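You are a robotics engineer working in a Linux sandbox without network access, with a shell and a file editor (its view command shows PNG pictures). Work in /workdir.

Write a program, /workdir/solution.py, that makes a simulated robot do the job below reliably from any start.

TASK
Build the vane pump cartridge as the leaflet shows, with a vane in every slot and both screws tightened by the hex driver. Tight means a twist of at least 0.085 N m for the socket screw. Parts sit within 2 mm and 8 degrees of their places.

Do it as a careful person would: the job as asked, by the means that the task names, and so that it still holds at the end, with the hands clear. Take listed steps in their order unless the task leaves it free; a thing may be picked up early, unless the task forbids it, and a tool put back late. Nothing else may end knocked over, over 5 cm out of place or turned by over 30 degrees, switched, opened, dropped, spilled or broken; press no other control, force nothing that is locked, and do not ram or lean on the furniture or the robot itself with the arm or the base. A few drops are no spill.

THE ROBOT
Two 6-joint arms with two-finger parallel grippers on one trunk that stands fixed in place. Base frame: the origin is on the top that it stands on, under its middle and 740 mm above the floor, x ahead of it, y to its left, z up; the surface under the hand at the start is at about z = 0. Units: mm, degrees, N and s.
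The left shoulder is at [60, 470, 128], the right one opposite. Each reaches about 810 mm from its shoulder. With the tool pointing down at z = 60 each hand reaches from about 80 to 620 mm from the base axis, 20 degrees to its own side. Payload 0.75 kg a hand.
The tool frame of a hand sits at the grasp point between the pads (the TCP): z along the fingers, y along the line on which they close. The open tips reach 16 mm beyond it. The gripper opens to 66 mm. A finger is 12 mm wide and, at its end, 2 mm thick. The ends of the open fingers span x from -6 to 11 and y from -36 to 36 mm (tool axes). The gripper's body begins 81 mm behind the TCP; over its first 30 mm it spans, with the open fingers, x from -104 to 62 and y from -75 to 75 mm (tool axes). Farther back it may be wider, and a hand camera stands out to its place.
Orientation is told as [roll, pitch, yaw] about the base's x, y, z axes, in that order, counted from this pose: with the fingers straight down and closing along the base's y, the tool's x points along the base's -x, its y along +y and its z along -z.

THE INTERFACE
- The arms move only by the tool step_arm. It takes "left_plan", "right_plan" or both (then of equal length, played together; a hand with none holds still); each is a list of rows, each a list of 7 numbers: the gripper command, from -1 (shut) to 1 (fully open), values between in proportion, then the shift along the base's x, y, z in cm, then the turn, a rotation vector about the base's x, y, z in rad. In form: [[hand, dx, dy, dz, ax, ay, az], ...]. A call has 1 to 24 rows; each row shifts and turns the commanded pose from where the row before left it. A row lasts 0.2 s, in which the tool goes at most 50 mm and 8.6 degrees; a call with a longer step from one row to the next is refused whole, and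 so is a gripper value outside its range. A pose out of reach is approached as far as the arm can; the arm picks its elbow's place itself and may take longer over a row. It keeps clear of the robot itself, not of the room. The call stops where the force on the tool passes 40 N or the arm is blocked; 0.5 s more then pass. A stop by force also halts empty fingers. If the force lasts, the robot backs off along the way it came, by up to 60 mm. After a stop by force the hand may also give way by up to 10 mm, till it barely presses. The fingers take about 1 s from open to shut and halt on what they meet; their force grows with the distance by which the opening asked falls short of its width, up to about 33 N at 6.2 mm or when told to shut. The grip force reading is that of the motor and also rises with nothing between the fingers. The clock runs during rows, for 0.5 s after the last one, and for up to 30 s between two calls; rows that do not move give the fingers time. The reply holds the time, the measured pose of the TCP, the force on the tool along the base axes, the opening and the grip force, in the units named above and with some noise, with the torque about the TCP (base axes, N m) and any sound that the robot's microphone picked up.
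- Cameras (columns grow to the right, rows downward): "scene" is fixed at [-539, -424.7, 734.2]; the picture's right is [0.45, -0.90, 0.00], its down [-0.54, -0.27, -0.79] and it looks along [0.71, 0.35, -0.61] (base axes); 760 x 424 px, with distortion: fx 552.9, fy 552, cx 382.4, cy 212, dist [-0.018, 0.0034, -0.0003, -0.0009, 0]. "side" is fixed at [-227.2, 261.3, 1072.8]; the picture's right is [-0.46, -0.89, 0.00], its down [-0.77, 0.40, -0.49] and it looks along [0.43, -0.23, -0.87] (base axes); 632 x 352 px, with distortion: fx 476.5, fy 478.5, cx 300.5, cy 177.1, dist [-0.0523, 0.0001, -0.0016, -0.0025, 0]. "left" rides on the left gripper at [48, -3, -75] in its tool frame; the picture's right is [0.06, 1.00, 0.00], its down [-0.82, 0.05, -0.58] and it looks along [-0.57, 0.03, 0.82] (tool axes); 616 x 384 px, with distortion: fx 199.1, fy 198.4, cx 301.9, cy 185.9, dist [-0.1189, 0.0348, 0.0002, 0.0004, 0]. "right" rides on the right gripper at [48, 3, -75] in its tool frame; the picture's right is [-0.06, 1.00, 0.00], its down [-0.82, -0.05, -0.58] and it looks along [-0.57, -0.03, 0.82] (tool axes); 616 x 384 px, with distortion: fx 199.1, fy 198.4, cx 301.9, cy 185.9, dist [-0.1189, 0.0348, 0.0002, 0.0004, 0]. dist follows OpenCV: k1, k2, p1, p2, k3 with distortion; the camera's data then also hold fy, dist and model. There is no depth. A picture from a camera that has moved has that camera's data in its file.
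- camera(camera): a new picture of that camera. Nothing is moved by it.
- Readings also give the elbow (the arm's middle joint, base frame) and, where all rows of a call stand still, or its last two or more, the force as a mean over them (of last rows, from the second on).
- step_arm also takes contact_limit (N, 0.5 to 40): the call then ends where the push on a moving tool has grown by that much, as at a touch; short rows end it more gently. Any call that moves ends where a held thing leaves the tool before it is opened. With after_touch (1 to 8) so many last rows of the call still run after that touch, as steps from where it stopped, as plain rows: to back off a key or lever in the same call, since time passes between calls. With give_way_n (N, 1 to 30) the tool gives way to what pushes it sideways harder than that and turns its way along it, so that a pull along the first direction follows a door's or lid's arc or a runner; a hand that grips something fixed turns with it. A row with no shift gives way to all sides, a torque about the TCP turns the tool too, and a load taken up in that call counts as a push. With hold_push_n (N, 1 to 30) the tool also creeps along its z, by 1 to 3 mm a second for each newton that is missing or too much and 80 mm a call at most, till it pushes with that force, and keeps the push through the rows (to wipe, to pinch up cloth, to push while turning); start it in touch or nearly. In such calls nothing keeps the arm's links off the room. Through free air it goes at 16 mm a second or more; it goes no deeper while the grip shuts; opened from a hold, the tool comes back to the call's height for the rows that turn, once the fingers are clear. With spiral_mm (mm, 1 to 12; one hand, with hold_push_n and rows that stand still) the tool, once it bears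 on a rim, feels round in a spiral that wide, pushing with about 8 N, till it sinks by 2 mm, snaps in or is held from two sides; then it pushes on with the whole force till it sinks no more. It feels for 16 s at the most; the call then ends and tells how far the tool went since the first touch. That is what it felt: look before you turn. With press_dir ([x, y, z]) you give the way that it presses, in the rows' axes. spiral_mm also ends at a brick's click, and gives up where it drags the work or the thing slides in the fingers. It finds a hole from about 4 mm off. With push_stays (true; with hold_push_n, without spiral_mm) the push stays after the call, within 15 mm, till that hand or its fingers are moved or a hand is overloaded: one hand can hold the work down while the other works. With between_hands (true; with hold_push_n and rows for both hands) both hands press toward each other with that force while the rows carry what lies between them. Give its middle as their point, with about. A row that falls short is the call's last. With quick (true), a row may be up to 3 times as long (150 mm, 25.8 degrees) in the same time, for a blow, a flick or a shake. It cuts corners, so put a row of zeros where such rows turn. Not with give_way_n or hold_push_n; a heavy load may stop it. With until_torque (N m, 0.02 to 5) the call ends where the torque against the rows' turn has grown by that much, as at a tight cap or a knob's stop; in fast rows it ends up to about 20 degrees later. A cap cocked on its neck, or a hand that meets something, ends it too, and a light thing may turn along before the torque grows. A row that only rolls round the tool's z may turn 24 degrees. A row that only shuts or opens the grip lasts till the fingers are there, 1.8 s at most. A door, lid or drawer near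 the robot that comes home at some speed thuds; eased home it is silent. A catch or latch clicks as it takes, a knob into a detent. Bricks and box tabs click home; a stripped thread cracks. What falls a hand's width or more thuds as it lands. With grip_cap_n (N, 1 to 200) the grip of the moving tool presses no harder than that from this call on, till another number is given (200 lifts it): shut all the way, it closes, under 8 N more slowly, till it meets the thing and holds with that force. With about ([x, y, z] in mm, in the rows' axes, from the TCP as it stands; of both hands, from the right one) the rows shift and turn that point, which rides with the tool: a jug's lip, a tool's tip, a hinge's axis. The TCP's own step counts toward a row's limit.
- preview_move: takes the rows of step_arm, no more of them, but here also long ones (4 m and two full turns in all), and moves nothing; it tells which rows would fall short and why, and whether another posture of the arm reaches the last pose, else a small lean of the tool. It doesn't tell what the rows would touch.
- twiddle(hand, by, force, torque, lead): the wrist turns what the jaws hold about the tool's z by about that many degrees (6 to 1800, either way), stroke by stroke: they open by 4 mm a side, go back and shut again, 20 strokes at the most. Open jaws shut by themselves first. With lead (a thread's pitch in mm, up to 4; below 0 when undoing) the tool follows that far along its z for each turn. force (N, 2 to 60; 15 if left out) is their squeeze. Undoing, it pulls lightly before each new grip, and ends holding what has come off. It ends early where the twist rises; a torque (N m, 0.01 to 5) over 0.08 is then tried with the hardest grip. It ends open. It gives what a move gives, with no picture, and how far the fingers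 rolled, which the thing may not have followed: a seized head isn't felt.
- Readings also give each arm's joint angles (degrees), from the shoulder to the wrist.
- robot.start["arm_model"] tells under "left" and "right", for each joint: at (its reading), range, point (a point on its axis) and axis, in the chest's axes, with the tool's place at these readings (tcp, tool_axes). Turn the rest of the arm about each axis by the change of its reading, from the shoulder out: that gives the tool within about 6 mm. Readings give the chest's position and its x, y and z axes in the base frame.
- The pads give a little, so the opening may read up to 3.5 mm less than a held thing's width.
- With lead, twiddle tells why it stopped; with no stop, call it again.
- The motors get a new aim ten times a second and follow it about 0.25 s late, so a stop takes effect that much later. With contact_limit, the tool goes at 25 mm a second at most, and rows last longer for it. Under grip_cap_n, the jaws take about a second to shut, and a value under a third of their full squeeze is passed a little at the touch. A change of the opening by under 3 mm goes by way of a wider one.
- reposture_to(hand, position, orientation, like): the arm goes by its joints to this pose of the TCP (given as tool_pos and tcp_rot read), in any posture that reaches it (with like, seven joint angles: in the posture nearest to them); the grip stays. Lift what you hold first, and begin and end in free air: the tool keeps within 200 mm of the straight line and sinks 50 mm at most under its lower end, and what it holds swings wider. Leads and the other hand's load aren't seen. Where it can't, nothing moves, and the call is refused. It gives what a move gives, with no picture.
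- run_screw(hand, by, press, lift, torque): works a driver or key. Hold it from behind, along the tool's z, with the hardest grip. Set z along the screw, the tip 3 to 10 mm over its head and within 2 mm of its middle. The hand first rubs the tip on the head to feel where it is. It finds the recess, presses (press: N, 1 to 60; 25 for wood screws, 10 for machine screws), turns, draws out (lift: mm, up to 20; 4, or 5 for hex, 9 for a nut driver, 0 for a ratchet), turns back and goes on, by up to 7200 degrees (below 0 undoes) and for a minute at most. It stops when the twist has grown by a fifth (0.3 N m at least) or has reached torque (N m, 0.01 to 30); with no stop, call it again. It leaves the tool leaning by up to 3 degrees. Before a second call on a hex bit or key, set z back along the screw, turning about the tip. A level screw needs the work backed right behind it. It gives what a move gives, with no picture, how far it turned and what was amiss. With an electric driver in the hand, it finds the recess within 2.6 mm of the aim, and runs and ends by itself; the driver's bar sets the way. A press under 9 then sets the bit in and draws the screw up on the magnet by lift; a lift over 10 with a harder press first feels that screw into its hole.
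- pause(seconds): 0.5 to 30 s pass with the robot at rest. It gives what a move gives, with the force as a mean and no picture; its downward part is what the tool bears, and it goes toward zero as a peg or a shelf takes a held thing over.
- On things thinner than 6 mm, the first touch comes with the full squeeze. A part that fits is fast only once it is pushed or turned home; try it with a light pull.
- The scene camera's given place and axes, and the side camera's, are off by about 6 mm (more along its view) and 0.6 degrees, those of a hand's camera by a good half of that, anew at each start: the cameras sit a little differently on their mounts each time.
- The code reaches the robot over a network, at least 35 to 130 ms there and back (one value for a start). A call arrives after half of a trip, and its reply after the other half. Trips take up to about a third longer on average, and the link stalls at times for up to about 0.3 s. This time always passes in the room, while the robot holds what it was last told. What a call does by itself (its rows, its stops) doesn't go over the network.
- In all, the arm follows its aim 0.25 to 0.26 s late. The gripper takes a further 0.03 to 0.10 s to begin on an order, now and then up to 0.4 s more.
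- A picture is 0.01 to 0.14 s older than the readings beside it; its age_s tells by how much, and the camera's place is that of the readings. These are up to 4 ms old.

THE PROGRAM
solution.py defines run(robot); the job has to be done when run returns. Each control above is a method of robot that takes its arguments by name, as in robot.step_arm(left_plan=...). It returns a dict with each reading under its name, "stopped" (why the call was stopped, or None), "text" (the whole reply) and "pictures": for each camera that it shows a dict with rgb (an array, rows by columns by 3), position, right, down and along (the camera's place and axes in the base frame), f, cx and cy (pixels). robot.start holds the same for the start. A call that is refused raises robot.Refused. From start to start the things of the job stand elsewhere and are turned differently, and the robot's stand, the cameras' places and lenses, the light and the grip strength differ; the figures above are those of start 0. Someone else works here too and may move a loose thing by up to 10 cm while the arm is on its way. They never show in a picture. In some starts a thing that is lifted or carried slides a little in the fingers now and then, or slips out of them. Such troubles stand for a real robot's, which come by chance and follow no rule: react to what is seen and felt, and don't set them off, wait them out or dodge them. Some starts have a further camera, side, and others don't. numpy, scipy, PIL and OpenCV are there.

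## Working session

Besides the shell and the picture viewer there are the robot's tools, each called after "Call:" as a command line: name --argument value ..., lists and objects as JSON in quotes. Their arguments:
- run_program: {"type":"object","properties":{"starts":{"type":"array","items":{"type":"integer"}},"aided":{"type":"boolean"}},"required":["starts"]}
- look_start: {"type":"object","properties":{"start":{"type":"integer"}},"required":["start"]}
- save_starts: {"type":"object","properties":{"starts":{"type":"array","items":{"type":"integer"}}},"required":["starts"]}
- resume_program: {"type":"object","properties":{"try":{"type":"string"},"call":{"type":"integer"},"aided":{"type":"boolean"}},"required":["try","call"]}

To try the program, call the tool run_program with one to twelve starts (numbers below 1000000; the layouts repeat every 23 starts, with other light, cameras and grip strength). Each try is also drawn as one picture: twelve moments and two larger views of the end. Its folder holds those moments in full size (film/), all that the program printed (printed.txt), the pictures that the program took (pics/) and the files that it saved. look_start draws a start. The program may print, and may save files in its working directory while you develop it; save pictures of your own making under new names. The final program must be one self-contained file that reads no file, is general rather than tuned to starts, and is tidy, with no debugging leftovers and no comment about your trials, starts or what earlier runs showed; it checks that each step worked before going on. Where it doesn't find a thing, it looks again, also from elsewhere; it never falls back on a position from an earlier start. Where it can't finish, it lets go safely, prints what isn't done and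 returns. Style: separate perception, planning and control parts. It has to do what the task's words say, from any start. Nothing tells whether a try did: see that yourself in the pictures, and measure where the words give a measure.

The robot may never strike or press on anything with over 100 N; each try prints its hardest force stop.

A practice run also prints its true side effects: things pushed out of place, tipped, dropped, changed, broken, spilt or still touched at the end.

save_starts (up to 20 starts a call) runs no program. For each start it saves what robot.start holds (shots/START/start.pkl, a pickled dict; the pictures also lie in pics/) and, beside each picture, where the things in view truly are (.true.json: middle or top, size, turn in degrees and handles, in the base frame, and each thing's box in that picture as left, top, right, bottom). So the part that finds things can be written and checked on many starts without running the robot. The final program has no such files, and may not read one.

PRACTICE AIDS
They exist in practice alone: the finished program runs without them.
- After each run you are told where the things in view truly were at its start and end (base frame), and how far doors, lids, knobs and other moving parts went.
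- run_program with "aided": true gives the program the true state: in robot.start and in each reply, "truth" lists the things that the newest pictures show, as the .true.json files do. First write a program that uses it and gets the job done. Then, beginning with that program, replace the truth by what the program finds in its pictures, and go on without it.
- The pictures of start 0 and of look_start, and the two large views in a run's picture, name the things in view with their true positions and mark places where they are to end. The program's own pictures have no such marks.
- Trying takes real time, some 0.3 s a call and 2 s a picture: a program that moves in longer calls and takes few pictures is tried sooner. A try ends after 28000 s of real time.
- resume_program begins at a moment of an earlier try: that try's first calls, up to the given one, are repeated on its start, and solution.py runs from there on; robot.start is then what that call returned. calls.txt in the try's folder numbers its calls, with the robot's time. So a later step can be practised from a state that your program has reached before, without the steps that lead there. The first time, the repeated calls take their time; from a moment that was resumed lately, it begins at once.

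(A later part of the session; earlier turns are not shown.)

```bash
cd /workdir && ls && ls runs | tail -20 && cat dev/s.sh && wc -l src/*
```

```text
dev
mk.py
mm.py
mont.py
pics
runs
shots
solution.py
src
start0
v
051_start116
051_start119
051_start120
051_start121
051_start125
052_start116
053_start116
054_start116
055_start115
055_start116
055_start119
055_start120
055_start121
055_start125
056_start115
056_start116
056_start119
056_start120
056_start121
056_start125
awk -v a=$2 -v b=$3 '$1>=a && $1<=b' runs/${1/s/_start}/said.txt | sed -E -e 's/ +/ /g' -e '/ look /s/\] \[.*/]/' -e 's/\[ /[/g; s/ \]/]/g' | cut -c1-${4:-130}
   226 src/a_head.py
   152 src/b_shapes.py
   243 src/c_vision.py
    93 src/d_belief.py
   114 src/d_search.py
   126 src/d_w_held.py
   154 src/d_x_bench.py
   152 src/e_plan.py
   211 src/e_z_handling.py
   207 src/f_control.py
   602 src/g_job.py
    62 src/z_dev.py
  2342 total
```

```bash
cd /workdir && bash dev/s.sh 056s125 85 133 220
```

```text
 85 look screw block 122 128 [-0.15 -0.28 0.28 0.04 -0.27 -0.04]
 86 settled 1 [-0.71 0.03 -1.55 0.2 -0.28 0.27]
 87 settled 1 [0.22 -0.34 0.31 0.07 0.19 0.11]
 88 gripped 6.5 33.3 [-0.06 0.06 -0.41 -0.16 -0.3 -0.11]
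 89 INSERT pin 3
 93 settled 2 [1.01 0.21 0.33 0.28 -0.01 -0.17]
 94 look port plate 244 255 [-1.59 0.07 -0.43 -0.42 0.36 -0.2]
 95 settled 1 [-0.19 -1.15 0.62 -0.5 0.08 0.03]
 96 look port plate 225 243 [0.02 0.15 -0. -0.25 -0.08 0.1]
 97 settled 1 [-0.63 1.25 -1.66 0.13 -0.07 0.18]
 98 look port plate 202 218 [-0.14 0. -0.01 -0.11 -0.17 0.15]
 105 settled 7 [-0.4 -0.04 0.48 0.02 0.03 -0.2]
 110 lowered 14.0 13.0 19.6 [0.2, 1.8, 12.6]
 115 settled 2 [-0.48 -0.05 0.08 0.23 0. -0.06]
 116 look port plate 265 299 [0.46 0.3 -0.05 0.05 -0.08 0.06]
 116 == step 5 fit rotor 1 of 1 t 206.4
 116 TAKE rotor left 17 32
 120 settled 1 [-0.77 2.08 1.66 -0.04 -0.25 0.29]
 121 look rotor 3 189 [0.17 -0.53 0.84 -0.11 -0.03 0.46]
 122 settled 1 [0.5 1.48 -1.11 0.05 0.16 -0.01]
 123 look rotor 7 189 [0.07 1.3 0.15 0.19 -0.01 0.39]
 123 LOST rotor
 126 find rotor 0.74 (162, 163, array([115.64, 381.94, -4.1]), array([-0.02, -0.01]), 17)
 126 TAKE rotor left 16 243
 127 !! {'left hand out of reach, approached as far as the arm can': "row 13 (row 13: the arm would meet the robot's body; short by 26.0 mm and 0.0 degrees)"}
 127 SETBACK the left arm was stopped on its way
 127 TAKE rotor left 16 258
 128 !! {'left hand out of reach, approached as far as the arm can': "row 13 (row 13: the arm would meet the robot's body; short by 29.0 mm and 0.0 degrees)"}
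 128 SETBACK the left arm was stopped on its way
 128 TAKE rotor left 18 260
 129 !! {'left hand out of reach, approached as far as the arm can': "row 21 (row 21: the arm would meet the robot's body; short by 25.0 mm and 0.0 degrees)"}
 129 SETBACK the left arm was stopped on its way
 129 TAKE rotor left 17 263
 130 !! {'left hand out of reach, approached as far as the arm can': "row 20 (row 20: the arm would meet the robot's body; short by 20.0 mm and 0.0 degrees)"}
 130 SETBACK the left arm was stopped on its way
 130 TAKE rotor left 16 273
 131 !! {'left hand out of reach, approached as far as the arm can': "row 19 (row 19: the arm would meet the robot's body; short by 28.0 mm and 0.0 degrees)"}
 131 SETBACK the left arm was stopped on its way
 131 TAKE rotor left 18 275
 132 !! {'left hand out of reach, approached as far as the arm can': "row 22 (row 22: the arm would meet the robot's body; short by 24.0 mm and 0.0 degrees)"}
 132 SETBACK the left arm was stopped on its way
 132 TAKE rotor left 17 278
 133 !! {'left hand out of reach, approached as far as the arm can': "row 19 (row 19: the arm would meet the robot's body; short by 23.0 mm and 0.0 degrees)"}
 133 SETBACK the left arm was stopped on its way
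 133 Traceback (most recent call last):
```

```bash
cd /workdir && cat src/a_head.py src/e_plan.py
```

```text
"""Builds the vane pump cartridge with two arms.

The leaflet's order is: port plate, two pins, rotor, cam ring, ten vanes, top
plate, two screws. The hex driver then tightens the screws and is put back.

PERCEPTION  fits edge models of the parts to the pictures of the hand cameras
            and learns from each fit how far the arms' readings are off.
PLANNING    picks hands, grips and ways that are in reach and clear.
CONTROL     brings the soft arms to a pose by their readings, grips and presses.
THE JOB     takes the steps in order and checks each one before the next.

Lengths are in mm, angles in degrees; a pose is a 4 x 4 matrix.
"""
import itertools
from collections import Counter
from contextlib import suppress
from dataclasses import dataclass, field, replace
from functools import cached_property, partial

import cv2
import numpy as np
from numpy.linalg import inv, norm
from scipy.linalg import solve_triangular
from scipy.spatial.transform import Rotation


class Trouble(Exception):
    """The job cannot be finished."""


class Setback(Exception):
    """An attempt at a step failed; the step can be tried again."""


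class Lost(Setback):
    """The named thing is not where it was."""


class Dropped(Setback):
    """The thing in the hand has left the fingers."""


# ============================================================================
# GEOMETRY
# ============================================================================

UP = np.array([0.0, 0.0, 1.0])
DOWN = np.diag([-1.0, 1.0, -1.0, 1.0])  # the tool's axes with the fingers straight down


def frame(position=(0, 0, 0), turn=(0, 0, 0)):
    """The pose with this position and rotation vector."""
    pose = np.eye(4)
    pose[:3, :3] = cv2.Rodrigues(np.radians(np.array(turn, float)))[0]
    pose[:3, 3] = position
    return pose


def upright(x=0.0, y=0.0, z=0.0, yaw=0.0):
    return frame((x, y, z), (0, 0, yaw))


def nudged(pose, step):
    """The pose shifted by step[:3] and turned about its own origin by step[3:], in outer axes."""
    result = frame(pose[:3, 3] + step[:3], step[3:])
    result[:3, :3] = result[:3, :3] @ pose[:3, :3]
    return result


def step_between(start, end):
    """The step that nudges one pose into the other."""
    turn = Rotation.from_matrix(end[:3, :3] @ start[:3, :3].T).as_rotvec(degrees=True)
    return np.r_[end[:3, 3] - start[:3, 3], turn]


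def apart(pose, other, shift, turn):
    """Tells whether two poses differ by more than a level shift or a turn about the vertical."""
    step = step_between(pose, other)
    return norm(step[:2]) > shift or abs(step[5]) > turn


def offset(pose, other):
    """How far two poses of a disc differ in place and in tilt, as a length."""
    return norm((pose - other)[:3, 2:] * (DISC_RADIUS, 1))


def raised(pose, height):
    return upright(z=height) @ pose


def turned(pose, yaw):
    return nudged(pose, np.r_[0, 0, 0, 0, 0, yaw])


def carried(pose, points):
    """Points given in the pose's frame, in the outer frame."""
    return np.asarray(points) @ pose[:3, :3].T + pose[:3, 3]


def polar(radius, angle):
    angle = np.radians(angle)
    return np.stack([radius * np.cos(angle), radius * np.sin(angle)], -1)


def bearing(vector):
    return float(np.degrees(np.arctan2(vector[1], vector[0])))


def yaw_of(pose):
    return bearing(pose[:, 0])


def flattened(pose):
    """The pose standing upright on the bench."""
    return upright(*pose[:2, 3], 0, yaw_of(pose))


def wrapped(angle, period=360.0):
    return (angle + period / 2) % period - period / 2


def symmetric_range(half, step):
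    count = int(half / step)
    return step * np.arange(-count, count + 1)


def box_points(xs, ys, zs, step):
    axes = [np.linspace(low, high, 2 + int((high - low) / step)) for low, high in (xs, ys, zs)]
    points = np.array(list(itertools.product(*axes)))
    return points[((points == points[0]) | (points == points[-1])).any(1)]


def cylinder_points(radius, foot, top):
    return np.vstack([np.c_[polar(radius, np.arange(0, 360, 20)), np.full(18, z)] for z in (foot, top)])


# ============================================================================
# THE PARTS (each in its own frame: origin under its middle, z up)
# ============================================================================

DISC_RADIUS = 42.0
PORT_HEIGHT, SHAFT_RADIUS, SHAFT_TOP = 14.0, 8.0, 32.0
ROTOR_RADIUS, RING_HEIGHT = 23.45, 20.0
BORE_RADIUS, BORE_OVAL = 25.5, 1.5
FLANGE_HEIGHT, HUB_RADIUS, HUB_TOP = 10.0, 17.75, 23.0
RING_TOP = PORT_HEIGHT + RING_HEIGHT
STACK_TOP = RING_TOP + FLANGE_HEIGHT
PIN_HOLES = polar(34.3, np.array([45.0, 225.0]))
SCREW_HOLES = polar(34.3, np.array([120.0, 300.0]))
SLOT_ANGLES = 36.0 * np.arange(10)

PIN_RADIUS, PIN_LENGTH = 4.0, 40.0
VANE_WIDTH, VANE_THICKNESS, VANE_HEIGHT = 11.0, 3.0, 20.0
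SCREW_LENGTH, SHANK_LENGTH, SHANK_RADIUS, HEAD_RADIUS = 42.0, 36.0, 3.0, 5.0
DRIVER_LENGTH, BIT_LENGTH, HANDLE_LENGTH, BIT_RADIUS, HANDLE_RADIUS = 134.0, 62.0, 64.0, 2.8, 12.0

SOCKET_FLOOR = 4.0  # pins, vanes, screws and the driver stand this high in their holes
TRAY_SIZE, BLOCK_SIZE = (170.0, 72.0, 10.0), (210.0, 45.0, 18.0)
VANE_SOCKETS = [upright(34.0 * i, y, SOCKET_FLOOR, 90) for y in (-21, 21) for i in range(-2, 3)]
PIN_SOCKETS = [upright(x, 0, SOCKET_FLOOR) for x in (-85, -47)]
SCREW_SOCKETS = [upright(x, 0, SOCKET_FLOOR) for x in (-9, 29)]
DRIVER_SOCKET = upright(85, 0, SOCKET_FLOOR)
COLLAR_RADIUS, COLLAR_TOP = 8.4, 34.0

BODIES = {  # convex pieces that hold each part
    "port plate": [cylinder_points(DISC_RADIUS + 0.7, 0, PORT_HEIGHT)],
    "pin": [cylinder_points(PIN_RADIUS, 0, PIN_LENGTH)],
    "rotor": [cylinder_points(ROTOR_RADIUS + 0.5, 0, RING_HEIGHT)],
    "cam ring": [cylinder_points(DISC_RADIUS + 0.7, 0, RING_HEIGHT)],
    "vane": [box_points((-VANE_WIDTH / 2, VANE_WIDTH / 2), (-VANE_THICKNESS / 2, VANE_THICKNESS / 2),
                        (0, VANE_HEIGHT), 30)],
    "top plate": [cylinder_points(DISC_RADIUS + 0.7, 0, FLANGE_HEIGHT),
                  cylinder_points(HUB_RADIUS, FLANGE_HEIGHT, HUB_TOP)],
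    "screw": [cylinder_points(SHANK_RADIUS, 0, SHANK_LENGTH),
              cylinder_points(HEAD_RADIUS, SHANK_LENGTH, SCREW_LENGTH)],
    "hex driver": [cylinder_points(BIT_RADIUS, 0, BIT_LENGTH),
                   cylinder_points(HANDLE_RADIUS, BIT_LENGTH + 4, DRIVER_LENGTH)],
}


# ============================================================================
# THE ARMS' KINEMATICS
# ============================================================================

SHOULDERS = {"left": np.array([60.0, 470.0, 128.0]), "right": np.array([60.0, -470.0, 128.0])}
UPPER_ARM, ELBOW_OFFSET, FOREARM, HAND_LENGTH = 305.94, 11.31, 300.0, 200.0
JOINT_LOW = np.array([-175.0, -104.0, 2.0, -175.0, -105.0, -175.0])
JOINT_HIGH = np.array([175.0, 70.0, 178.0, 175.0, 126.0, 175.0])
TIP_X, TIP_Z = 3.4, 16.0  # the middle of the fingertips in the tool frame
SQUEEZE_SHIFT = np.array([0, -0.3, 0, 0, 0, 0])  # one finger gives more than the other


def wrist_of(tool):
    return tool[:3, 3] - HAND_LENGTH * tool[:3, 2]


def joint_angles(side, tool):
    """Waist, shoulder, elbow, forearm roll, wrist pitch and wrist roll for a tool pose."""
    wrist = wrist_of(tool) - SHOULDERS[side]
    span = norm(wrist)
    at_shoulder, at_elbow = np.degrees(np.arccos(np.clip(
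        [(UPPER_ARM ** 2 + span ** 2 - FOREARM ** 2) / (2 * UPPER_ARM * span),
         (UPPER_ARM ** 2 + FOREARM ** 2 - span ** 2) / (2 * UPPER_ARM * FOREARM)], -1, 1)))
    waist = bearing(wrist)
    shoulder = bearing((wrist[2], norm(wrist[:2]))) - at_shoulder - ELBOW_OFFSET
    elbow = 180 - at_elbow + ELBOW_OFFSET
    hand = (upright(yaw=waist) @ frame(turn=(0, shoulder + elbow - 90, 0))).T @ tool
    return np.array([waist, shoulder, elbow, bearing((-hand[2, 2], hand[1, 2])),
                     bearing((hand[0, 2], norm(hand[1:3, 2]))), bearing((-hand[0, 0], hand[0, 1]))])


def by_turns(centres, axes, point):
    """How a pose at the point is nudged by a degree about each of the axes, as columns."""
    axes = axes / norm(axes, axis=1, keepdims=True)
    return np.c_[np.radians(np.cross(axes, point - centres)), axes].T


def joint_jacobian(side, tool, point):
    waist, shoulder = joint_angles(side, tool)[:2]
    upper = upright(*SHOULDERS[side], waist) @ frame(turn=(0, shoulder + ELBOW_OFFSET, 0))
    elbow, wrist = carried(upper, (0, 0, UPPER_ARM)), wrist_of(tool)
    axes = np.array([(0, 0, 1), upper[:3, 1], upper[:3, 1], wrist - elbow,
                     np.cross(wrist - elbow, tool[:3, 2]), tool[:3, 2]])
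    return by_turns(np.array([SHOULDERS[side], SHOULDERS[side], elbow, wrist, wrist, wrist]), axes, point)


# ============================================================================
# PLANNING: REACH AND ROOM
# Obstacles are upright cylinders (x, y, radius, foot, top).
# ============================================================================

HAND_BODY = np.vstack([box_points((-34, 34), (-75, 75), (-115, -81), 18),
                       box_points((-104, -34), (-25, 25), (-150, -100), 18),
                       box_points((36, 64), (-16, 16), (-100, -66), 18),
                       box_points((-40, 40), (-40, 40), (-240, -130), 30)])
STAND = np.array([(0, 0, 52, 0, 45), (0, 0, 42, 45, 95)]
                 + [(-0.4 * (z - 70), 0, 26, z, z + 30) for z in range(95, 520, 30)]
                 + [(*shoulder[:2], *size) for shoulder in SHOULDERS.values()
                    for size in ((100, 0, 140), (88, 140, 190))])
NO_WAY = 1000.0  # the cost of a pose that is out of reach


def hand_points(opening):
    fingers = [(x, sign * (opening / 2 + out), TIP_Z - up)
               for up in (0, 6, 12, 20, 30, 42, 56, 70, 84) for sign in (-1, 1)
               for x in (-1.5 - 0.3 * up, TIP_X, 8.2 + 0.2 * up) for out in (0, 2 + 0.45 * up)]
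    return np.vstack([HAND_BODY, fingers])


def clearance(points, obstacles):
    """The least distance between any of the points and any of the obstacles."""
    x, y, radius, foot, top = np.transpose(obstacles)[:, :, None]
    beside = np.hypot(points[:, 0] - x, points[:, 1] - y) - radius
    return float(np.maximum(beside, np.maximum(points[:, 2] - top, foot - points[:, 2])).min())


def stretch(side, tool):
    """The distance from shoulder to wrist, as a share of the longest possible."""
    return norm(wrist_of(tool) - SHOULDERS[side]) / (UPPER_ARM + FOREARM)


def joint_room(side, tool):
    angles = joint_angles(side, tool)
    return float(np.minimum(angles - JOINT_LOW, JOINT_HIGH - angles).min())


def swing(side, start, end):
    """The turn about the vertical between two tool poses, the way that the wrist can roll."""
    change = joint_angles(side, end) - joint_angles(side, start)
    by_joints = change[0] - change[5]
    return by_joints + wrapped(bearing(end[:, 1]) - bearing(start[:, 1]) - by_joints)


def glide(side, start, end, stride, turn_stride=7.5):
    """Even steps from one tool pose to the other, without the first."""
    yaw = swing(side, start, end)
    step = step_between(start, turned(end, -yaw))
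    count = int(max(norm(step[:3]) / stride, (abs(yaw) + norm(step[3:])) / turn_stride)) + 1
    return [turned(nudged(start, step * share), yaw * share) for share in np.arange(1, count + 1) / count]


def eased(side, start, end):
    """A step, cut finer where the arm is nearly straight and its elbow would have to hurry."""
    near, far = sorted(stretch(side, tool) for tool in (start, end))
    count = int((far - near) * (UPPER_ARM + FOREARM) / max(6.0, 75 * (1 - far ** 2))) + 1
    return [nudged(start, step_between(start, end) * part / count) for part in range(1, count)] + [end]


def bulk(bench, name, worked_on):
    """A thing as obstacles in its own frame; of the thing worked on, only what stands out."""
    def posts(sockets, radius, length):
        return [(*socket[:2, 3], radius, 0, socket[2, 3] + length) for socket in sockets]

    if name == "screw block":
        driver = posts(bench.stock["hex driver"], HANDLE_RADIUS + 1, DRIVER_LENGTH)
        return driver if worked_on else (
            driver + [(x, 0, 24, 0, BLOCK_SIZE[2]) for x in range(-85, 86, 34)]
            + posts([DRIVER_SOCKET], COLLAR_RADIUS, COLLAR_TOP)
            + posts(bench.stock["pin"] + bench.stock["screw"], HEAD_RADIUS, SCREW_LENGTH))
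    pins = posts(bench.built["pin"], PIN_RADIUS, PIN_LENGTH - 1)
    if worked_on:
        return pins if name == "port plate" else []
    if name == "vane block":
        return posts(VANE_SOCKETS, 18, VANE_HEIGHT)
    if name == "port plate":
        layers = {"rotor": (ROTOR_RADIUS, 0, RING_TOP), "cam ring": (DISC_RADIUS, 0, RING_TOP),
                  "top plate": (DISC_RADIUS, 0, RING_TOP + HUB_TOP)}
        return (pins + [(0, 0, DISC_RADIUS, 0, PORT_HEIGHT), (0, 0, SHAFT_RADIUS, 0, SHAFT_TOP)]
                + [(0, 0, *layer) for kind, layer in layers.items() if bench.built[kind]])
    return [(0, 0, DISC_SIZES[name], 0, HUB_TOP + DISC_SIZES[name] * norm(bench.pose(name)[:2, 2]))]


def in_reach(side, tool, most=0.985):
    """The pose, drawn toward the shoulder as far as need be."""
    inward = polar(3, bearing(SHOULDERS[side] - tool[:3, 3]))
    for _ in range(100):
        if stretch(side, tool) > most:
            tool = upright(*inward) @ tool
    return tool


class Planner:
    """Judges poses and finds ways among the things on the bench.

    Beyond the span of the things along x, room is left for a leaflet that leans away.
    """

    def __init__(self, bench, *worked_on):
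        poses = {name: bench.pose(name) for name in bench.places}
        obstacles = [drum for name, pose in poses.items()
                     for drum in Shape(drums=bulk(bench, name, name in worked_on)).at(pose).drums]
        along_x = [0, 260] + [pose[0, 3] for pose in poses.values()] + [drum[0] for drum in obstacles]
        self.obstacles = np.vstack([STAND, np.reshape(obstacles, (-1, 5))])
        self.span = (min(along_x) - 60, max(along_x) + 60)

    def room(self, tool, body):
        points = carried(tool, body)
        lean = 0.45 * points[:, 2] + 1000 * (points[:, 2] > 285)
        to_ends = np.minimum(points[:, 0] - self.span[0], self.span[1] - points[:, 0]) + lean
        return min(clearance(points, self.obstacles), float(to_ends.min()))

    def cost(self, side, tool, body):
        """How awkward it is to work at a pose and to rise from it; 100 or more is not to be tried."""
        above = raised(tool, 45)
        if stretch(side, above) > 0.985 or min(joint_room(side, tool), joint_room(side, above)) < 8:
            return NO_WAY
        room = min(self.room(tool, body), self.room(above, body))
        body_room = min(self.room(tool, HAND_BODY), self.room(above, HAND_BODY))
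        return (100 * (room < 1) + max(0.0, 8 - room) + 0.04 * max(0.0, 32 - body_room) ** 2
                + 200 * max(0.0, stretch(side, tool) - 0.88) + 0.005 * abs(joint_angles(side, tool)[5]))

    def tightness(self, side, tool, body, loaded=False):
        """Zero for a pose that is easy to look from. A loaded arm stalls if it is nearly straight."""
        if stretch(side, raised(tool, 20)) > 0.975 or joint_room(side, tool) < 4 or self.room(tool, body) < 10:
            return 1.0
        return loaded * max(0.0, stretch(side, tool) - 0.9)

    def way(self, side, start, end, body):
        """Poses to pass: up, across (round an obstacle if need be), and down at the end."""
        low = max(start[2, 3], end[2, 3])
        across = np.r_[polar(1, bearing(end[:, 3] - start[:, 3]) + 90), 0]
        options = sorted(itertools.product((0, 15, 30, 45, 60, 90, 120, 160), (0, 60, -60, 130, -130)),
                         key=lambda option: option[0] + 0.3 * abs(option[1]))
        best_room, best = -np.inf, None
        for rise, detour in options:
            first, last = (raised(pose, low + rise - pose[2, 3]) for pose in (start, end))
            straight = [first] + glide(side, first, last, 25)
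            middle = [frame(detour * across) @ straight[len(straight) // 2]] if detour else []
            corners = [in_reach(side, pose) for pose in (first, *middle, last)]
            passed = [pose for a, b in zip(corners, corners[1:]) for pose in glide(side, a, b, 25, 15)]
            room = min(self.room(pose, body) for pose in corners[:1] + passed)
            if room > best_room + 2:
                best_room, best = room, corners + [end]
            if room >= 20:
                break
        return best
```

```bash
cd /workdir && cat src/e_z_handling.py src/f_control.py
```

```text
# ============================================================================
# PLANNING: GRIPS, SEATS AND THE PLACE OF WORK
# ============================================================================

ALL_ROUND = range(0, 360, 30)
LEAN = 15.0  # a leaning hand reaches things that stand close to its shoulder
VANE_LEAN = 6.0


def grip_poses(tip_height, yaws, x=0.0, lean=0.0):
    """Poses of the tool, pointing down, with the middle of its fingertips at (x, 0, tip_height)."""
    return [upright(x, 0, tip_height, yaw) @ DOWN @ frame(turn=(0, lean, 0)) @ frame((-TIP_X, 0, -TIP_Z))
            for yaw in yaws]


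def bore_radius(angle):
    return BORE_RADIUS + BORE_OVAL * np.cos(np.radians(2 * angle))


def wall_grips(angles, lean=0.0):
    return [upright(yaw=angle) @ grip for angle in angles
            for grip in grip_poses(5 + lean / 10, (90, 270), (DISC_RADIUS + bore_radius(angle)) / 2, lean)]


@dataclass
class Handling:
    """How a part is taken and fitted."""
    grips: list  # poses of the tool in the part's frame
    spare_grips: list
    widths: tuple  # the range in which the opening reads with the part in the fingers
    opening: float  # of the fingers as they come down round the part and as they let go
    height: float
    drawn: float  # how deep it stands in its block
    mouth: float  # how high above its seat it first meets the cartridge
    plunge: float  # how far it is led on from there
    caught: float  # how much of that way shows that it has gone in
    overdrive: float  # how far the command may run ahead of the tool on that way


HANDLING = {
    "port plate": Handling(grip_poses(17, ALL_ROUND), grip_poses(18, ALL_ROUND, lean=LEAN),
                           (12, 18), 34, SHAFT_TOP, drawn=0, mouth=0, plunge=0, caught=0, overdrive=9),
    "pin": Handling(grip_poses(26, ALL_ROUND), [],
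                    (5, 9), 22, PIN_LENGTH, drawn=14, mouth=10, plunge=10, caught=5.5, overdrive=6),
    "rotor": Handling(grip_poses(8, SLOT_ANGLES + 18), grip_poses(8, SLOT_ANGLES + 18, lean=LEAN),
                      (42, 49), 60, RING_HEIGHT, drawn=0, mouth=18, plunge=18, caught=12, overdrive=8),
    "cam ring": Handling(wall_grips((45, 225)), wall_grips((0, 90, 135, 180, 270, 315)) + wall_grips((45, 225), LEAN),
                         (12, 21), 30, RING_HEIGHT, drawn=0, mouth=30, plunge=13, caught=10, overdrive=6),
    "vane": Handling(grip_poses(13, (0, 180)), [],
                     (0.8, 4), 14, VANE_HEIGHT, drawn=6, mouth=20, plunge=8, caught=4.5, overdrive=4),
    "top plate": Handling(grip_poses(13, ALL_ROUND), grip_poses(14, ALL_ROUND, lean=LEAN),
                          (32, 39), 52, HUB_TOP, drawn=0, mouth=10, plunge=10, caught=6.5, overdrive=7),
    "screw": Handling(grip_poses(33, range(0, 360, 15)), [],
                      (7, 11), 22, SCREW_LENGTH, drawn=14, mouth=30, plunge=29, caught=22, overdrive=5),
    "hex driver": Handling([grip @ frame((TIP_X, 0, 0)) for grip in grip_poses(84, range(15, 360, 30))], [],
                           (19, 26), 44, DRIVER_LENGTH, drawn=30, mouth=0, plunge=0, caught=0, overdrive=4),
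}
REACH_WITH_DRIVER, REACH_WITH_PART = 515.0, 535.0  # from a shoulder, along the bench
ROD_ASIDE = 22.0  # a held rod shows against the bare bench this far out from a screw's hole


def nearest_side(pose):
    return min(SHOULDERS, key=lambda side: norm(SHOULDERS[side] - pose[:3, 3]))


def seats(bench, kind, number):
    """The poses, all as good as each other, in which a part may end."""
    if kind == "pin":
        return [upright(*PIN_HOLES[number], SOCKET_FLOOR, yaw) for yaw in range(0, 360, 20)]
    if kind == "screw":
        return [upright(*SCREW_HOLES[number], PORT_HEIGHT, yaw) for yaw in range(0, 360, 20)]
    if kind == "vane":
        slot = bench.rotor @ upright(yaw=SLOT_ANGLES[number])
        to_ring = bore_radius(yaw_of(slot)) - slot[:2, 0] @ slot[:2, 3]
        return [slot @ upright(min(18.9, 6.2 + to_ring / 2), yaw=yaw) for yaw in (0, 180)]
    if kind == "rotor":
        return [upright(z=PORT_HEIGHT, yaw=yaw) for yaw in SLOT_ANGLES]
    return [upright(z=PORT_HEIGHT if kind == "cam ring" else RING_TOP, yaw=yaw) for yaw in (0, 180)]


def offered(kind, seat):
    """The pose in which a part is offered to its seat.

    Where the bore is wide a vane leans outward, so that it lands at the slot's inner end.
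    """
    outward = bearing(seat[:, 3])
    leans = kind == "vane" and seat[2, 3] > SOCKET_FLOOR and bore_radius(outward) > 25.2
    return nudged(seat, np.r_[0, 0, 0, polar(VANE_LEAN * leans, outward + 90), 0])


def view_cost(tool):
    """Favours a tool pose, in the work's frame, that has the camera over the work's middle."""
    return norm(carried(tool, (40, 0, 0))[:2]) / 25


def work_spot(bench):
    """Where the port plate is best built on: clear of the rest, and in easy reach of its arms.

    On a new spot it is turned to have both screws equally far from the arm that tightens them.
    """
    plate = bench.pose("port plate")
    spots = np.vstack([plate[:2, 3], list(itertools.product(range(125, 251, 5), range(-160, 161, 5)))])
    cost = 0.03 * norm(spots - plate[:2, 3], axis=1) + 0.1 * np.maximum(0, 150 - spots[:, 0])
    cost[1:] += 8
    for name in set(THINGS) - {"port plate"}:
        pose = bench.pose(name)
        cost += np.maximum(0, norm(spots - SHOULDERS[nearest_side(pose)][:2], axis=1) - REACH_WITH_PART)
        x, y, radius, _, top = np.transpose(Shape(drums=bulk(bench, name, False)).at(pose).drums)[:, :, None]
        gaps = np.hypot(spots[:, 0] - x, spots[:, 1] - y) - radius - DISC_RADIUS
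        cost += 1000 * (gaps.min(0) < 8) + 3 * np.maximum(0, 22 - gaps.min(0))
        cost += 0.5 * (np.maximum(0, 90 - gaps) * (top > 100)).max(0)
    shoulder = SHOULDERS[nearest_side(bench.pose("screw block"))][:2]
    reach = norm(spots - shoulder, axis=1) + 15
    beside = polar(norm(SCREW_HOLES[0]) + ROD_ASIDE, yaw_of(plate) + bearing(SCREW_HOLES[0]))
    reach[0] = max(norm(spots[0] + sign * beside - shoulder) for sign in (-1, 1))
    best = (cost + np.maximum(0, reach - REACH_WITH_DRIVER)).argmin()
    return upright(*spots[best], 0, bearing(spots[best] - shoulder) + 90 - bearing(SCREW_HOLES[0])) if best else plate


def shifted(tool, back, aside):
    """The tool pose moved level: back, away from its camera, and aside, along its y."""
    return upright(*polar(back, bearing(tool[:, 1]) - 90) + polar(aside, bearing(tool[:, 1]))) @ tool


def inspection_views(bench, tool):
    """Tool poses, in the port plate's frame, that show the whole cartridge between the fingers."""
    yaw = bearing((inv(bench.pose("port plate")) @ tool)[:, 1]) - 90
    above = grip_poses(RING_TOP + HUB_TOP + 18, [yaw])[0]
    return [shifted(above, back, aside) for back, aside in ((10, 0), (20, 30), (20, -30))]


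def side_views(held):
    """Shifts (back, aside) of a hand that let its camera see past the disc that it holds."""
    if abs(held[1, 3]) < 10:
        return [(30, 70), (30, -70), (5, 70), (5, -70), (55, 45), (55, -45), (60, 0)]
    way = np.sign(held[1, 3])
    return [(30, 70 * way), (55, 45 * way), (5, 70 * way), (60, 0), (30, -70 * way)]


def shank_views(seat, tool):
    """Tool poses beside a screw's seat in which the held screw shows against the bare bench."""
    return [shifted(upright(*polar(ROD_ASIDE, bearing(seat[:, 3]) + turn)) @ tool, -12, 0) for turn in (0, 35, -35)]


def bit_pose(held, number, yaw, height, aside):
    """The upright tool pose, in the port plate's frame, with the bit's tip over a screw or out beside it."""
    hole = SCREW_HOLES[number]
    return upright(*polar(norm(hole) + aside, bearing(hole)), height, yaw) @ DOWN @ frame(-held[:3, 3])


def press_points(kind):
    """Where a fingertip presses a part home."""
    radius = {"rotor": 17, "cam ring": 34, "top plate": 13}.get(kind, 0)
    return [upright(*polar(radius, angle), HANDLING[kind].height) for angle in ((0, 180, 90, 270) if radius else [0])]


def taking_cost(planner, side, kind, pose):
    """How awkward it is to take a part that stands at this pose."""
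    handling = HANDLING[kind]
    return min(planner.cost(side, pose @ grip, hand_points(handling.opening)) for grip in handling.grips)


def tray_spot(bench, urge):
    """The nearest free place for the vane block at which all of its vanes are easy to take.

    urge counts against its present place.
    """
    pose, planner = bench.pose("vane block"), Planner(bench, "vane block")
    side, (length, width, height) = nearest_side(pose), TRAY_SIZE
    outline = box_points((-length / 2, length / 2), (-width / 2, width / 2), (0, height), 12)
    least_room = min(8.0, planner.room(pose, outline))
    low, high = min(pose[0, 3], 60), max(pose[0, 3], 230)

    def cost(shift):
        spot = upright(*shift) @ pose
        room = min(planner.room(upright(*share * shift) @ pose, outline) for share in (0.3, 0.6, 1))
        if room < least_room or not low <= spot[0, 3] <= high:
            return np.inf
        worst = max(taking_cost(planner, side, "vane", spot @ socket) for socket in bench.stock["vane"])
        return worst + (6 + 0.4 * norm(shift) if shift.any() else urge)

    shifts = [np.zeros(2)] + [polar(way, angle) for way in range(20, 101, 10) for angle in range(0, 360, 20)]
    return upright(*min(shifts, key=cost)) @ pose


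def survey_pose(side, x, y, height=300):
    """The tool with its camera at a point, looking down and toward the middle of the bench."""
    tool = upright(yaw=-90 * np.sign(SHOULDERS[side][1])) @ DOWN @ frame(turn=(0, 7, 0))
    return in_reach(side, frame((x, y, height) - (tool @ CAMERA_MOUNTS[side])[:3, 3]) @ tool, 0.95)


def survey_poses(side, second_round=False):
    views = (((60, 300), (110, 90), (210, 130), (280, 300)) if second_round
             else ((220, 380), (130, 270), (130, 160), (150, 50)))
    return [survey_pose(side, x, y * np.sign(SHOULDERS[side][1])) for x, y in views]


def search_poses(side, pose, fallen):
    """Views of the place where a thing was: close ones if it fell there, wide ones if it is gone."""
    outward = polar(1, bearing(SHOULDERS[side] - pose[:3, 3]))
    if fallen:
        return [survey_pose(side, *pose[:2, 3] + way * outward, height)
                for way, height in ((30, 200), (70, 220), (30, 260), (60, 300))]
    return sorted(survey_poses(side) + survey_poses(side, True),
                  key=lambda view: norm((view - pose)[:2, 3] - 90 * outward))


def rest_pose(side):
    return upright(250, 0.93 * SHOULDERS[side][1], 220) @ DOWN


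# ============================================================================
# CONTROL
# ============================================================================

FULL_OPENING = 66.0
MOST_ROWS = 24
OVERRUN = 70.0  # how far a hand goes on after it has lost its load
ROLL_SENSE = {"left": -1, "right": 1}  # the left arm's joints read as in a mirror


def joint_lag(side, tool, heading):
    """By how much the joints trail their command, under gravity and by friction."""
    reach = norm((wrist_of(tool) - SHOULDERS[side])[:2]) / 100
    by_gravity = np.array([0, -0.3, -0.18, 0, 0.2, 0]) * (reach - 3)
    return by_gravity + heading * np.array([0, 0.18 * reach, 0.46, 0, 0.28, 0])


class Link:
    """The robot and its newest readings."""

    def __init__(self, robot):
        self.robot, self.readings = robot, dict(robot.start)

    def call(self, control, **arguments):
        try:
            reply = getattr(self.robot, control)(**arguments)
        except self.robot.Refused as refusal:
            raise Setback(f"{control} was refused: {refusal}") from refusal
        self.readings.update(reply)
        return reply


@dataclass
class Held:
    """A thing in the fingers: its pose in the tool frame, the opening that it gave, and
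    where it was taken from (its socket, or its pose on the bench)."""
    name: str
    pose: np.ndarray
    width: float
    origin: np.ndarray
    measured: bool = True  # whether the last try to see its pose worked

    @property
    def is_awry(self):
        """Tells whether a disc or the driver has slid or tipped so far that it should be taken anew."""
        tipped = np.degrees(np.arccos(min(1.0, -self.pose[2, 2])))
        tip_height = carried(inv(self.pose), (TIP_X, 0, TIP_Z))[2]
        if self.name == "hex driver":
            return tipped > 6 or not 72 < tip_height < 104
        return not self.measured or tipped > LEAN + 5 or not 1.5 < tip_height < HANDLING[self.name].height - 6.5


class Arm:
    """One arm. aim is where it is meant to be, sent its command, tool what the readings give."""

    def __init__(self, link, side):
        self.link, self.side = link, side
        self.aim = self.sent = upright(*self.tool[:3, 3], bearing(self.tool[:, 1]) - 90) @ DOWN
        self.heading = np.zeros(6)  # which way each joint last went
        self.asked_opening = FULL_OPENING
        self.mount = CAMERA_MOUNTS[side]
        self.visit = 0
        self.held = None

    def reading(self, name):
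        return self.link.readings[f"{self.side}_{name}"]

    @property
    def tool(self):
        turn = Rotation.from_euler("xyz", self.reading("tcp_rot"), degrees=True)
        return frame(self.reading("tool_pos"), turn.as_rotvec(degrees=True)) @ DOWN

    @property
    def opening(self):
        return float(self.reading("grip_width"))

    @property
    def body(self):
        """The hand and what it holds, as points in the tool frame."""
        if not self.held:
            return hand_points(max(self.opening, self.asked_opening))
        return np.vstack([hand_points(self.opening), carried(self.held.pose, np.vstack(BODIES[self.held.name]))])

    def stance(self, tool):
        load = self.held.name if self.held and self.held.name in DISC_SIZES else None
        return Stance(self.side, tool, load, self.visit)

    def shoot(self):
        return self.link.call("camera", camera=self.side)["pictures"][self.side]

    def _send(self, steps, **options):
        """Plays one row for each step of the command; tells whether all of them ran."""
        grip = 2 * self.asked_opening / FULL_OPENING - 1
        rows = [np.r_[grip, step[:3] / 10, np.radians(step[3:])].tolist() for step in steps]
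        start = self.tool
        reply = self.link.call("step_arm", **{f"{self.side}_plan": rows}, **options)
        cut_short = bool(reply["stopped"]) or any("out of reach" in key for key in reply)
        if cut_short:
            self.aim = self.sent = self.tool
        if self.held and self.opening < 0.45 * self.held.width:
            lost, self.held = self.held, None
            back = (start - self.tool)[:2, 3]
            raise Dropped(lost.name, upright(*back * OVERRUN / max(norm(back), OVERRUN)) @ self.tool @ lost.pose)
        return not cut_short

    def _advance(self, aim):
        """The step of the command that leads the tool to the next aim, the joints' lag included."""
        change = joint_angles(self.side, aim) - joint_angles(self.side, self.aim)
        if norm(change) < 1e-6:
            return np.zeros(6)
        self.heading = np.clip(self.heading + change / 0.25, -1, 1)
        lead = joint_jacobian(self.side, aim, aim[:3, 3]) @ joint_lag(self.side, aim, self.heading)
        step = step_between(self.sent, nudged(aim, lead))
        step *= min(1, 49 / (norm(step[:3]) + 1e-9), 8.5 / (norm(step[3:]) + 1e-9))
        self.aim, self.sent = aim, nudged(self.sent, step)
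        return step

    def play(self, aims):
        aims = [aim for a, b in zip([self.aim] + aims, aims) for aim in eased(self.side, a, b)]
        return all(self._send([self._advance(aim) for aim in aims[first:first + MOST_ROWS]])
                   for first in range(0, len(aims), MOST_ROWS))

    def grip(self, opening):
        self.held, self.asked_opening = None, min(opening, FULL_OPENING)
        self.play([self.aim])

    def follow(self, corners):
        """Moves through the corners, slowing at each."""
        aims = [self.aim]
        for corner in corners:
            if norm(step_between(aims[-1], corner)) > 0.5:
                aims += glide(self.side, aims[-1], corner, 30) + [corner]
        self.visit += 1
        if not self.play(aims[1:]):
            raise Setback(f"the {self.side} arm was stopped on its way")

    def rise(self, height, stride=10, up=UP):
        """Shifts the aim straight up, or down."""
        return self.play(glide(self.side, self.aim, in_reach(self.side, frame(height * up) @ self.aim), stride))

    def settle(self, goal, slack, tries=7):
        """Brings the fingertips, or the foot of what they hold, to the goal by the readings.

        Friction makes small corrections stick, so each one is a fresh descent from above.
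        """
        foot = frame(self.held.pose[:3, 3] if self.held else (TIP_X, 0, TIP_Z))
        leaning = not self.held and goal[2, 2] > -0.98
        up, propped = -goal[:3, 2] if leaning else UP, 0
        for attempt in range(tries + 1):
            miss = step_between(self.tool @ foot, goal @ foot)
            allowed = slack * (1 + 0.1 * attempt)
            if norm(miss[:2]) < allowed and abs(miss[2]) < 1 + allowed and norm(miss[3:]) < 0.6 + allowed:
                say('   settled', attempt, miss)  # dev
                return True
            propped = (propped + 1) * (miss[2] < -3 - allowed)
            if attempt == tries or propped > 2:
                break
            gain = 1.0 if attempt == 0 else np.where(abs(miss) > 3, 0.9, 0.7)
            aim = nudged(self.aim @ foot, gain * miss) @ inv(foot)
            top, *descent = (frame(height * up) @ aim for height in (20, 12, 6, 0, 0))
            if not self.play(glide(self.side, self.aim, in_reach(self.side, top), 30) + descent):
                self.rise(max(0.0, aim[2, 3] - self.aim[2, 3]) + 12)
                break
        say('   UNSETTLED', attempt, miss)  # dev
        return False

    def lower(self, depth, overdrive, up=UP):
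        """Sinks by depth, or till the command has run ahead by overdrive; gives how far it sank."""
        start, sunk, pushed = self.tool[2, 3], 0.0, 0.0
        while sunk < depth - 1 and pushed - sunk < overdrive:
            step = max(2.0, min(8, depth - sunk, overdrive + 2 - (pushed - sunk)))
            if not self.rise(-step, 3, up):
                break
            sunk, pushed = start - self.tool[2, 3], pushed + step
        say('   lowered', round(depth, 1), round(sunk, 1), round(pushed, 1), self.reading('contact_force'))  # dev
        return sunk

    def renew_command(self):
        """Gives the command afresh as a whole pose, since the sum of many rows drifts."""
        orientation = Rotation.from_matrix((self.sent @ DOWN)[:3, :3]).as_euler("xyz", degrees=True)
        self.link.call("reposture_to", hand=self.side, position=self.sent[:3, 3].tolist(),
                       orientation=orientation.tolist(), like=list(self.reading("joint angles")))

    def push(self, force, rows=5):
        """Creeps along the tool's z into touch and presses. The command must be renewed afterward."""
        self._send([np.zeros(6)] * rows, hold_push_n=force)

    def roll(self, angle, **options):
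        """Rolls the wrist alone; gives by how many degrees it trails, which grows with the twist."""
        count = int(abs(angle) / 15) + 1
        step = np.r_[0, 0, 0, self.sent[:3, 2] * angle / count]
        self.aim, self.sent = self.aim @ upright(yaw=angle), self.sent @ upright(yaw=angle)
        if not self._send([step] * count, **options):
            raise Setback(f"the {self.side} wrist was stopped")
        return joint_angles(self.side, self.sent)[5] - ROLL_SENSE[self.side] * self.reading("joint angles")[-1]

    def draw_back(self, height):
        """Rises after a push, by the readings, and renews the command there."""
        goal = self.tool[2, 3] + height
        for _ in range(4):
            if self.tool[2, 3] < goal - 4:
                self.rise(goal - self.tool[2, 3] + 4, 8)
        surplus = self.aim[2, 3] - self.tool[2, 3]
        self.aim, self.sent = raised(self.aim, -surplus), raised(self.sent, -surplus)
        self.renew_command()
```

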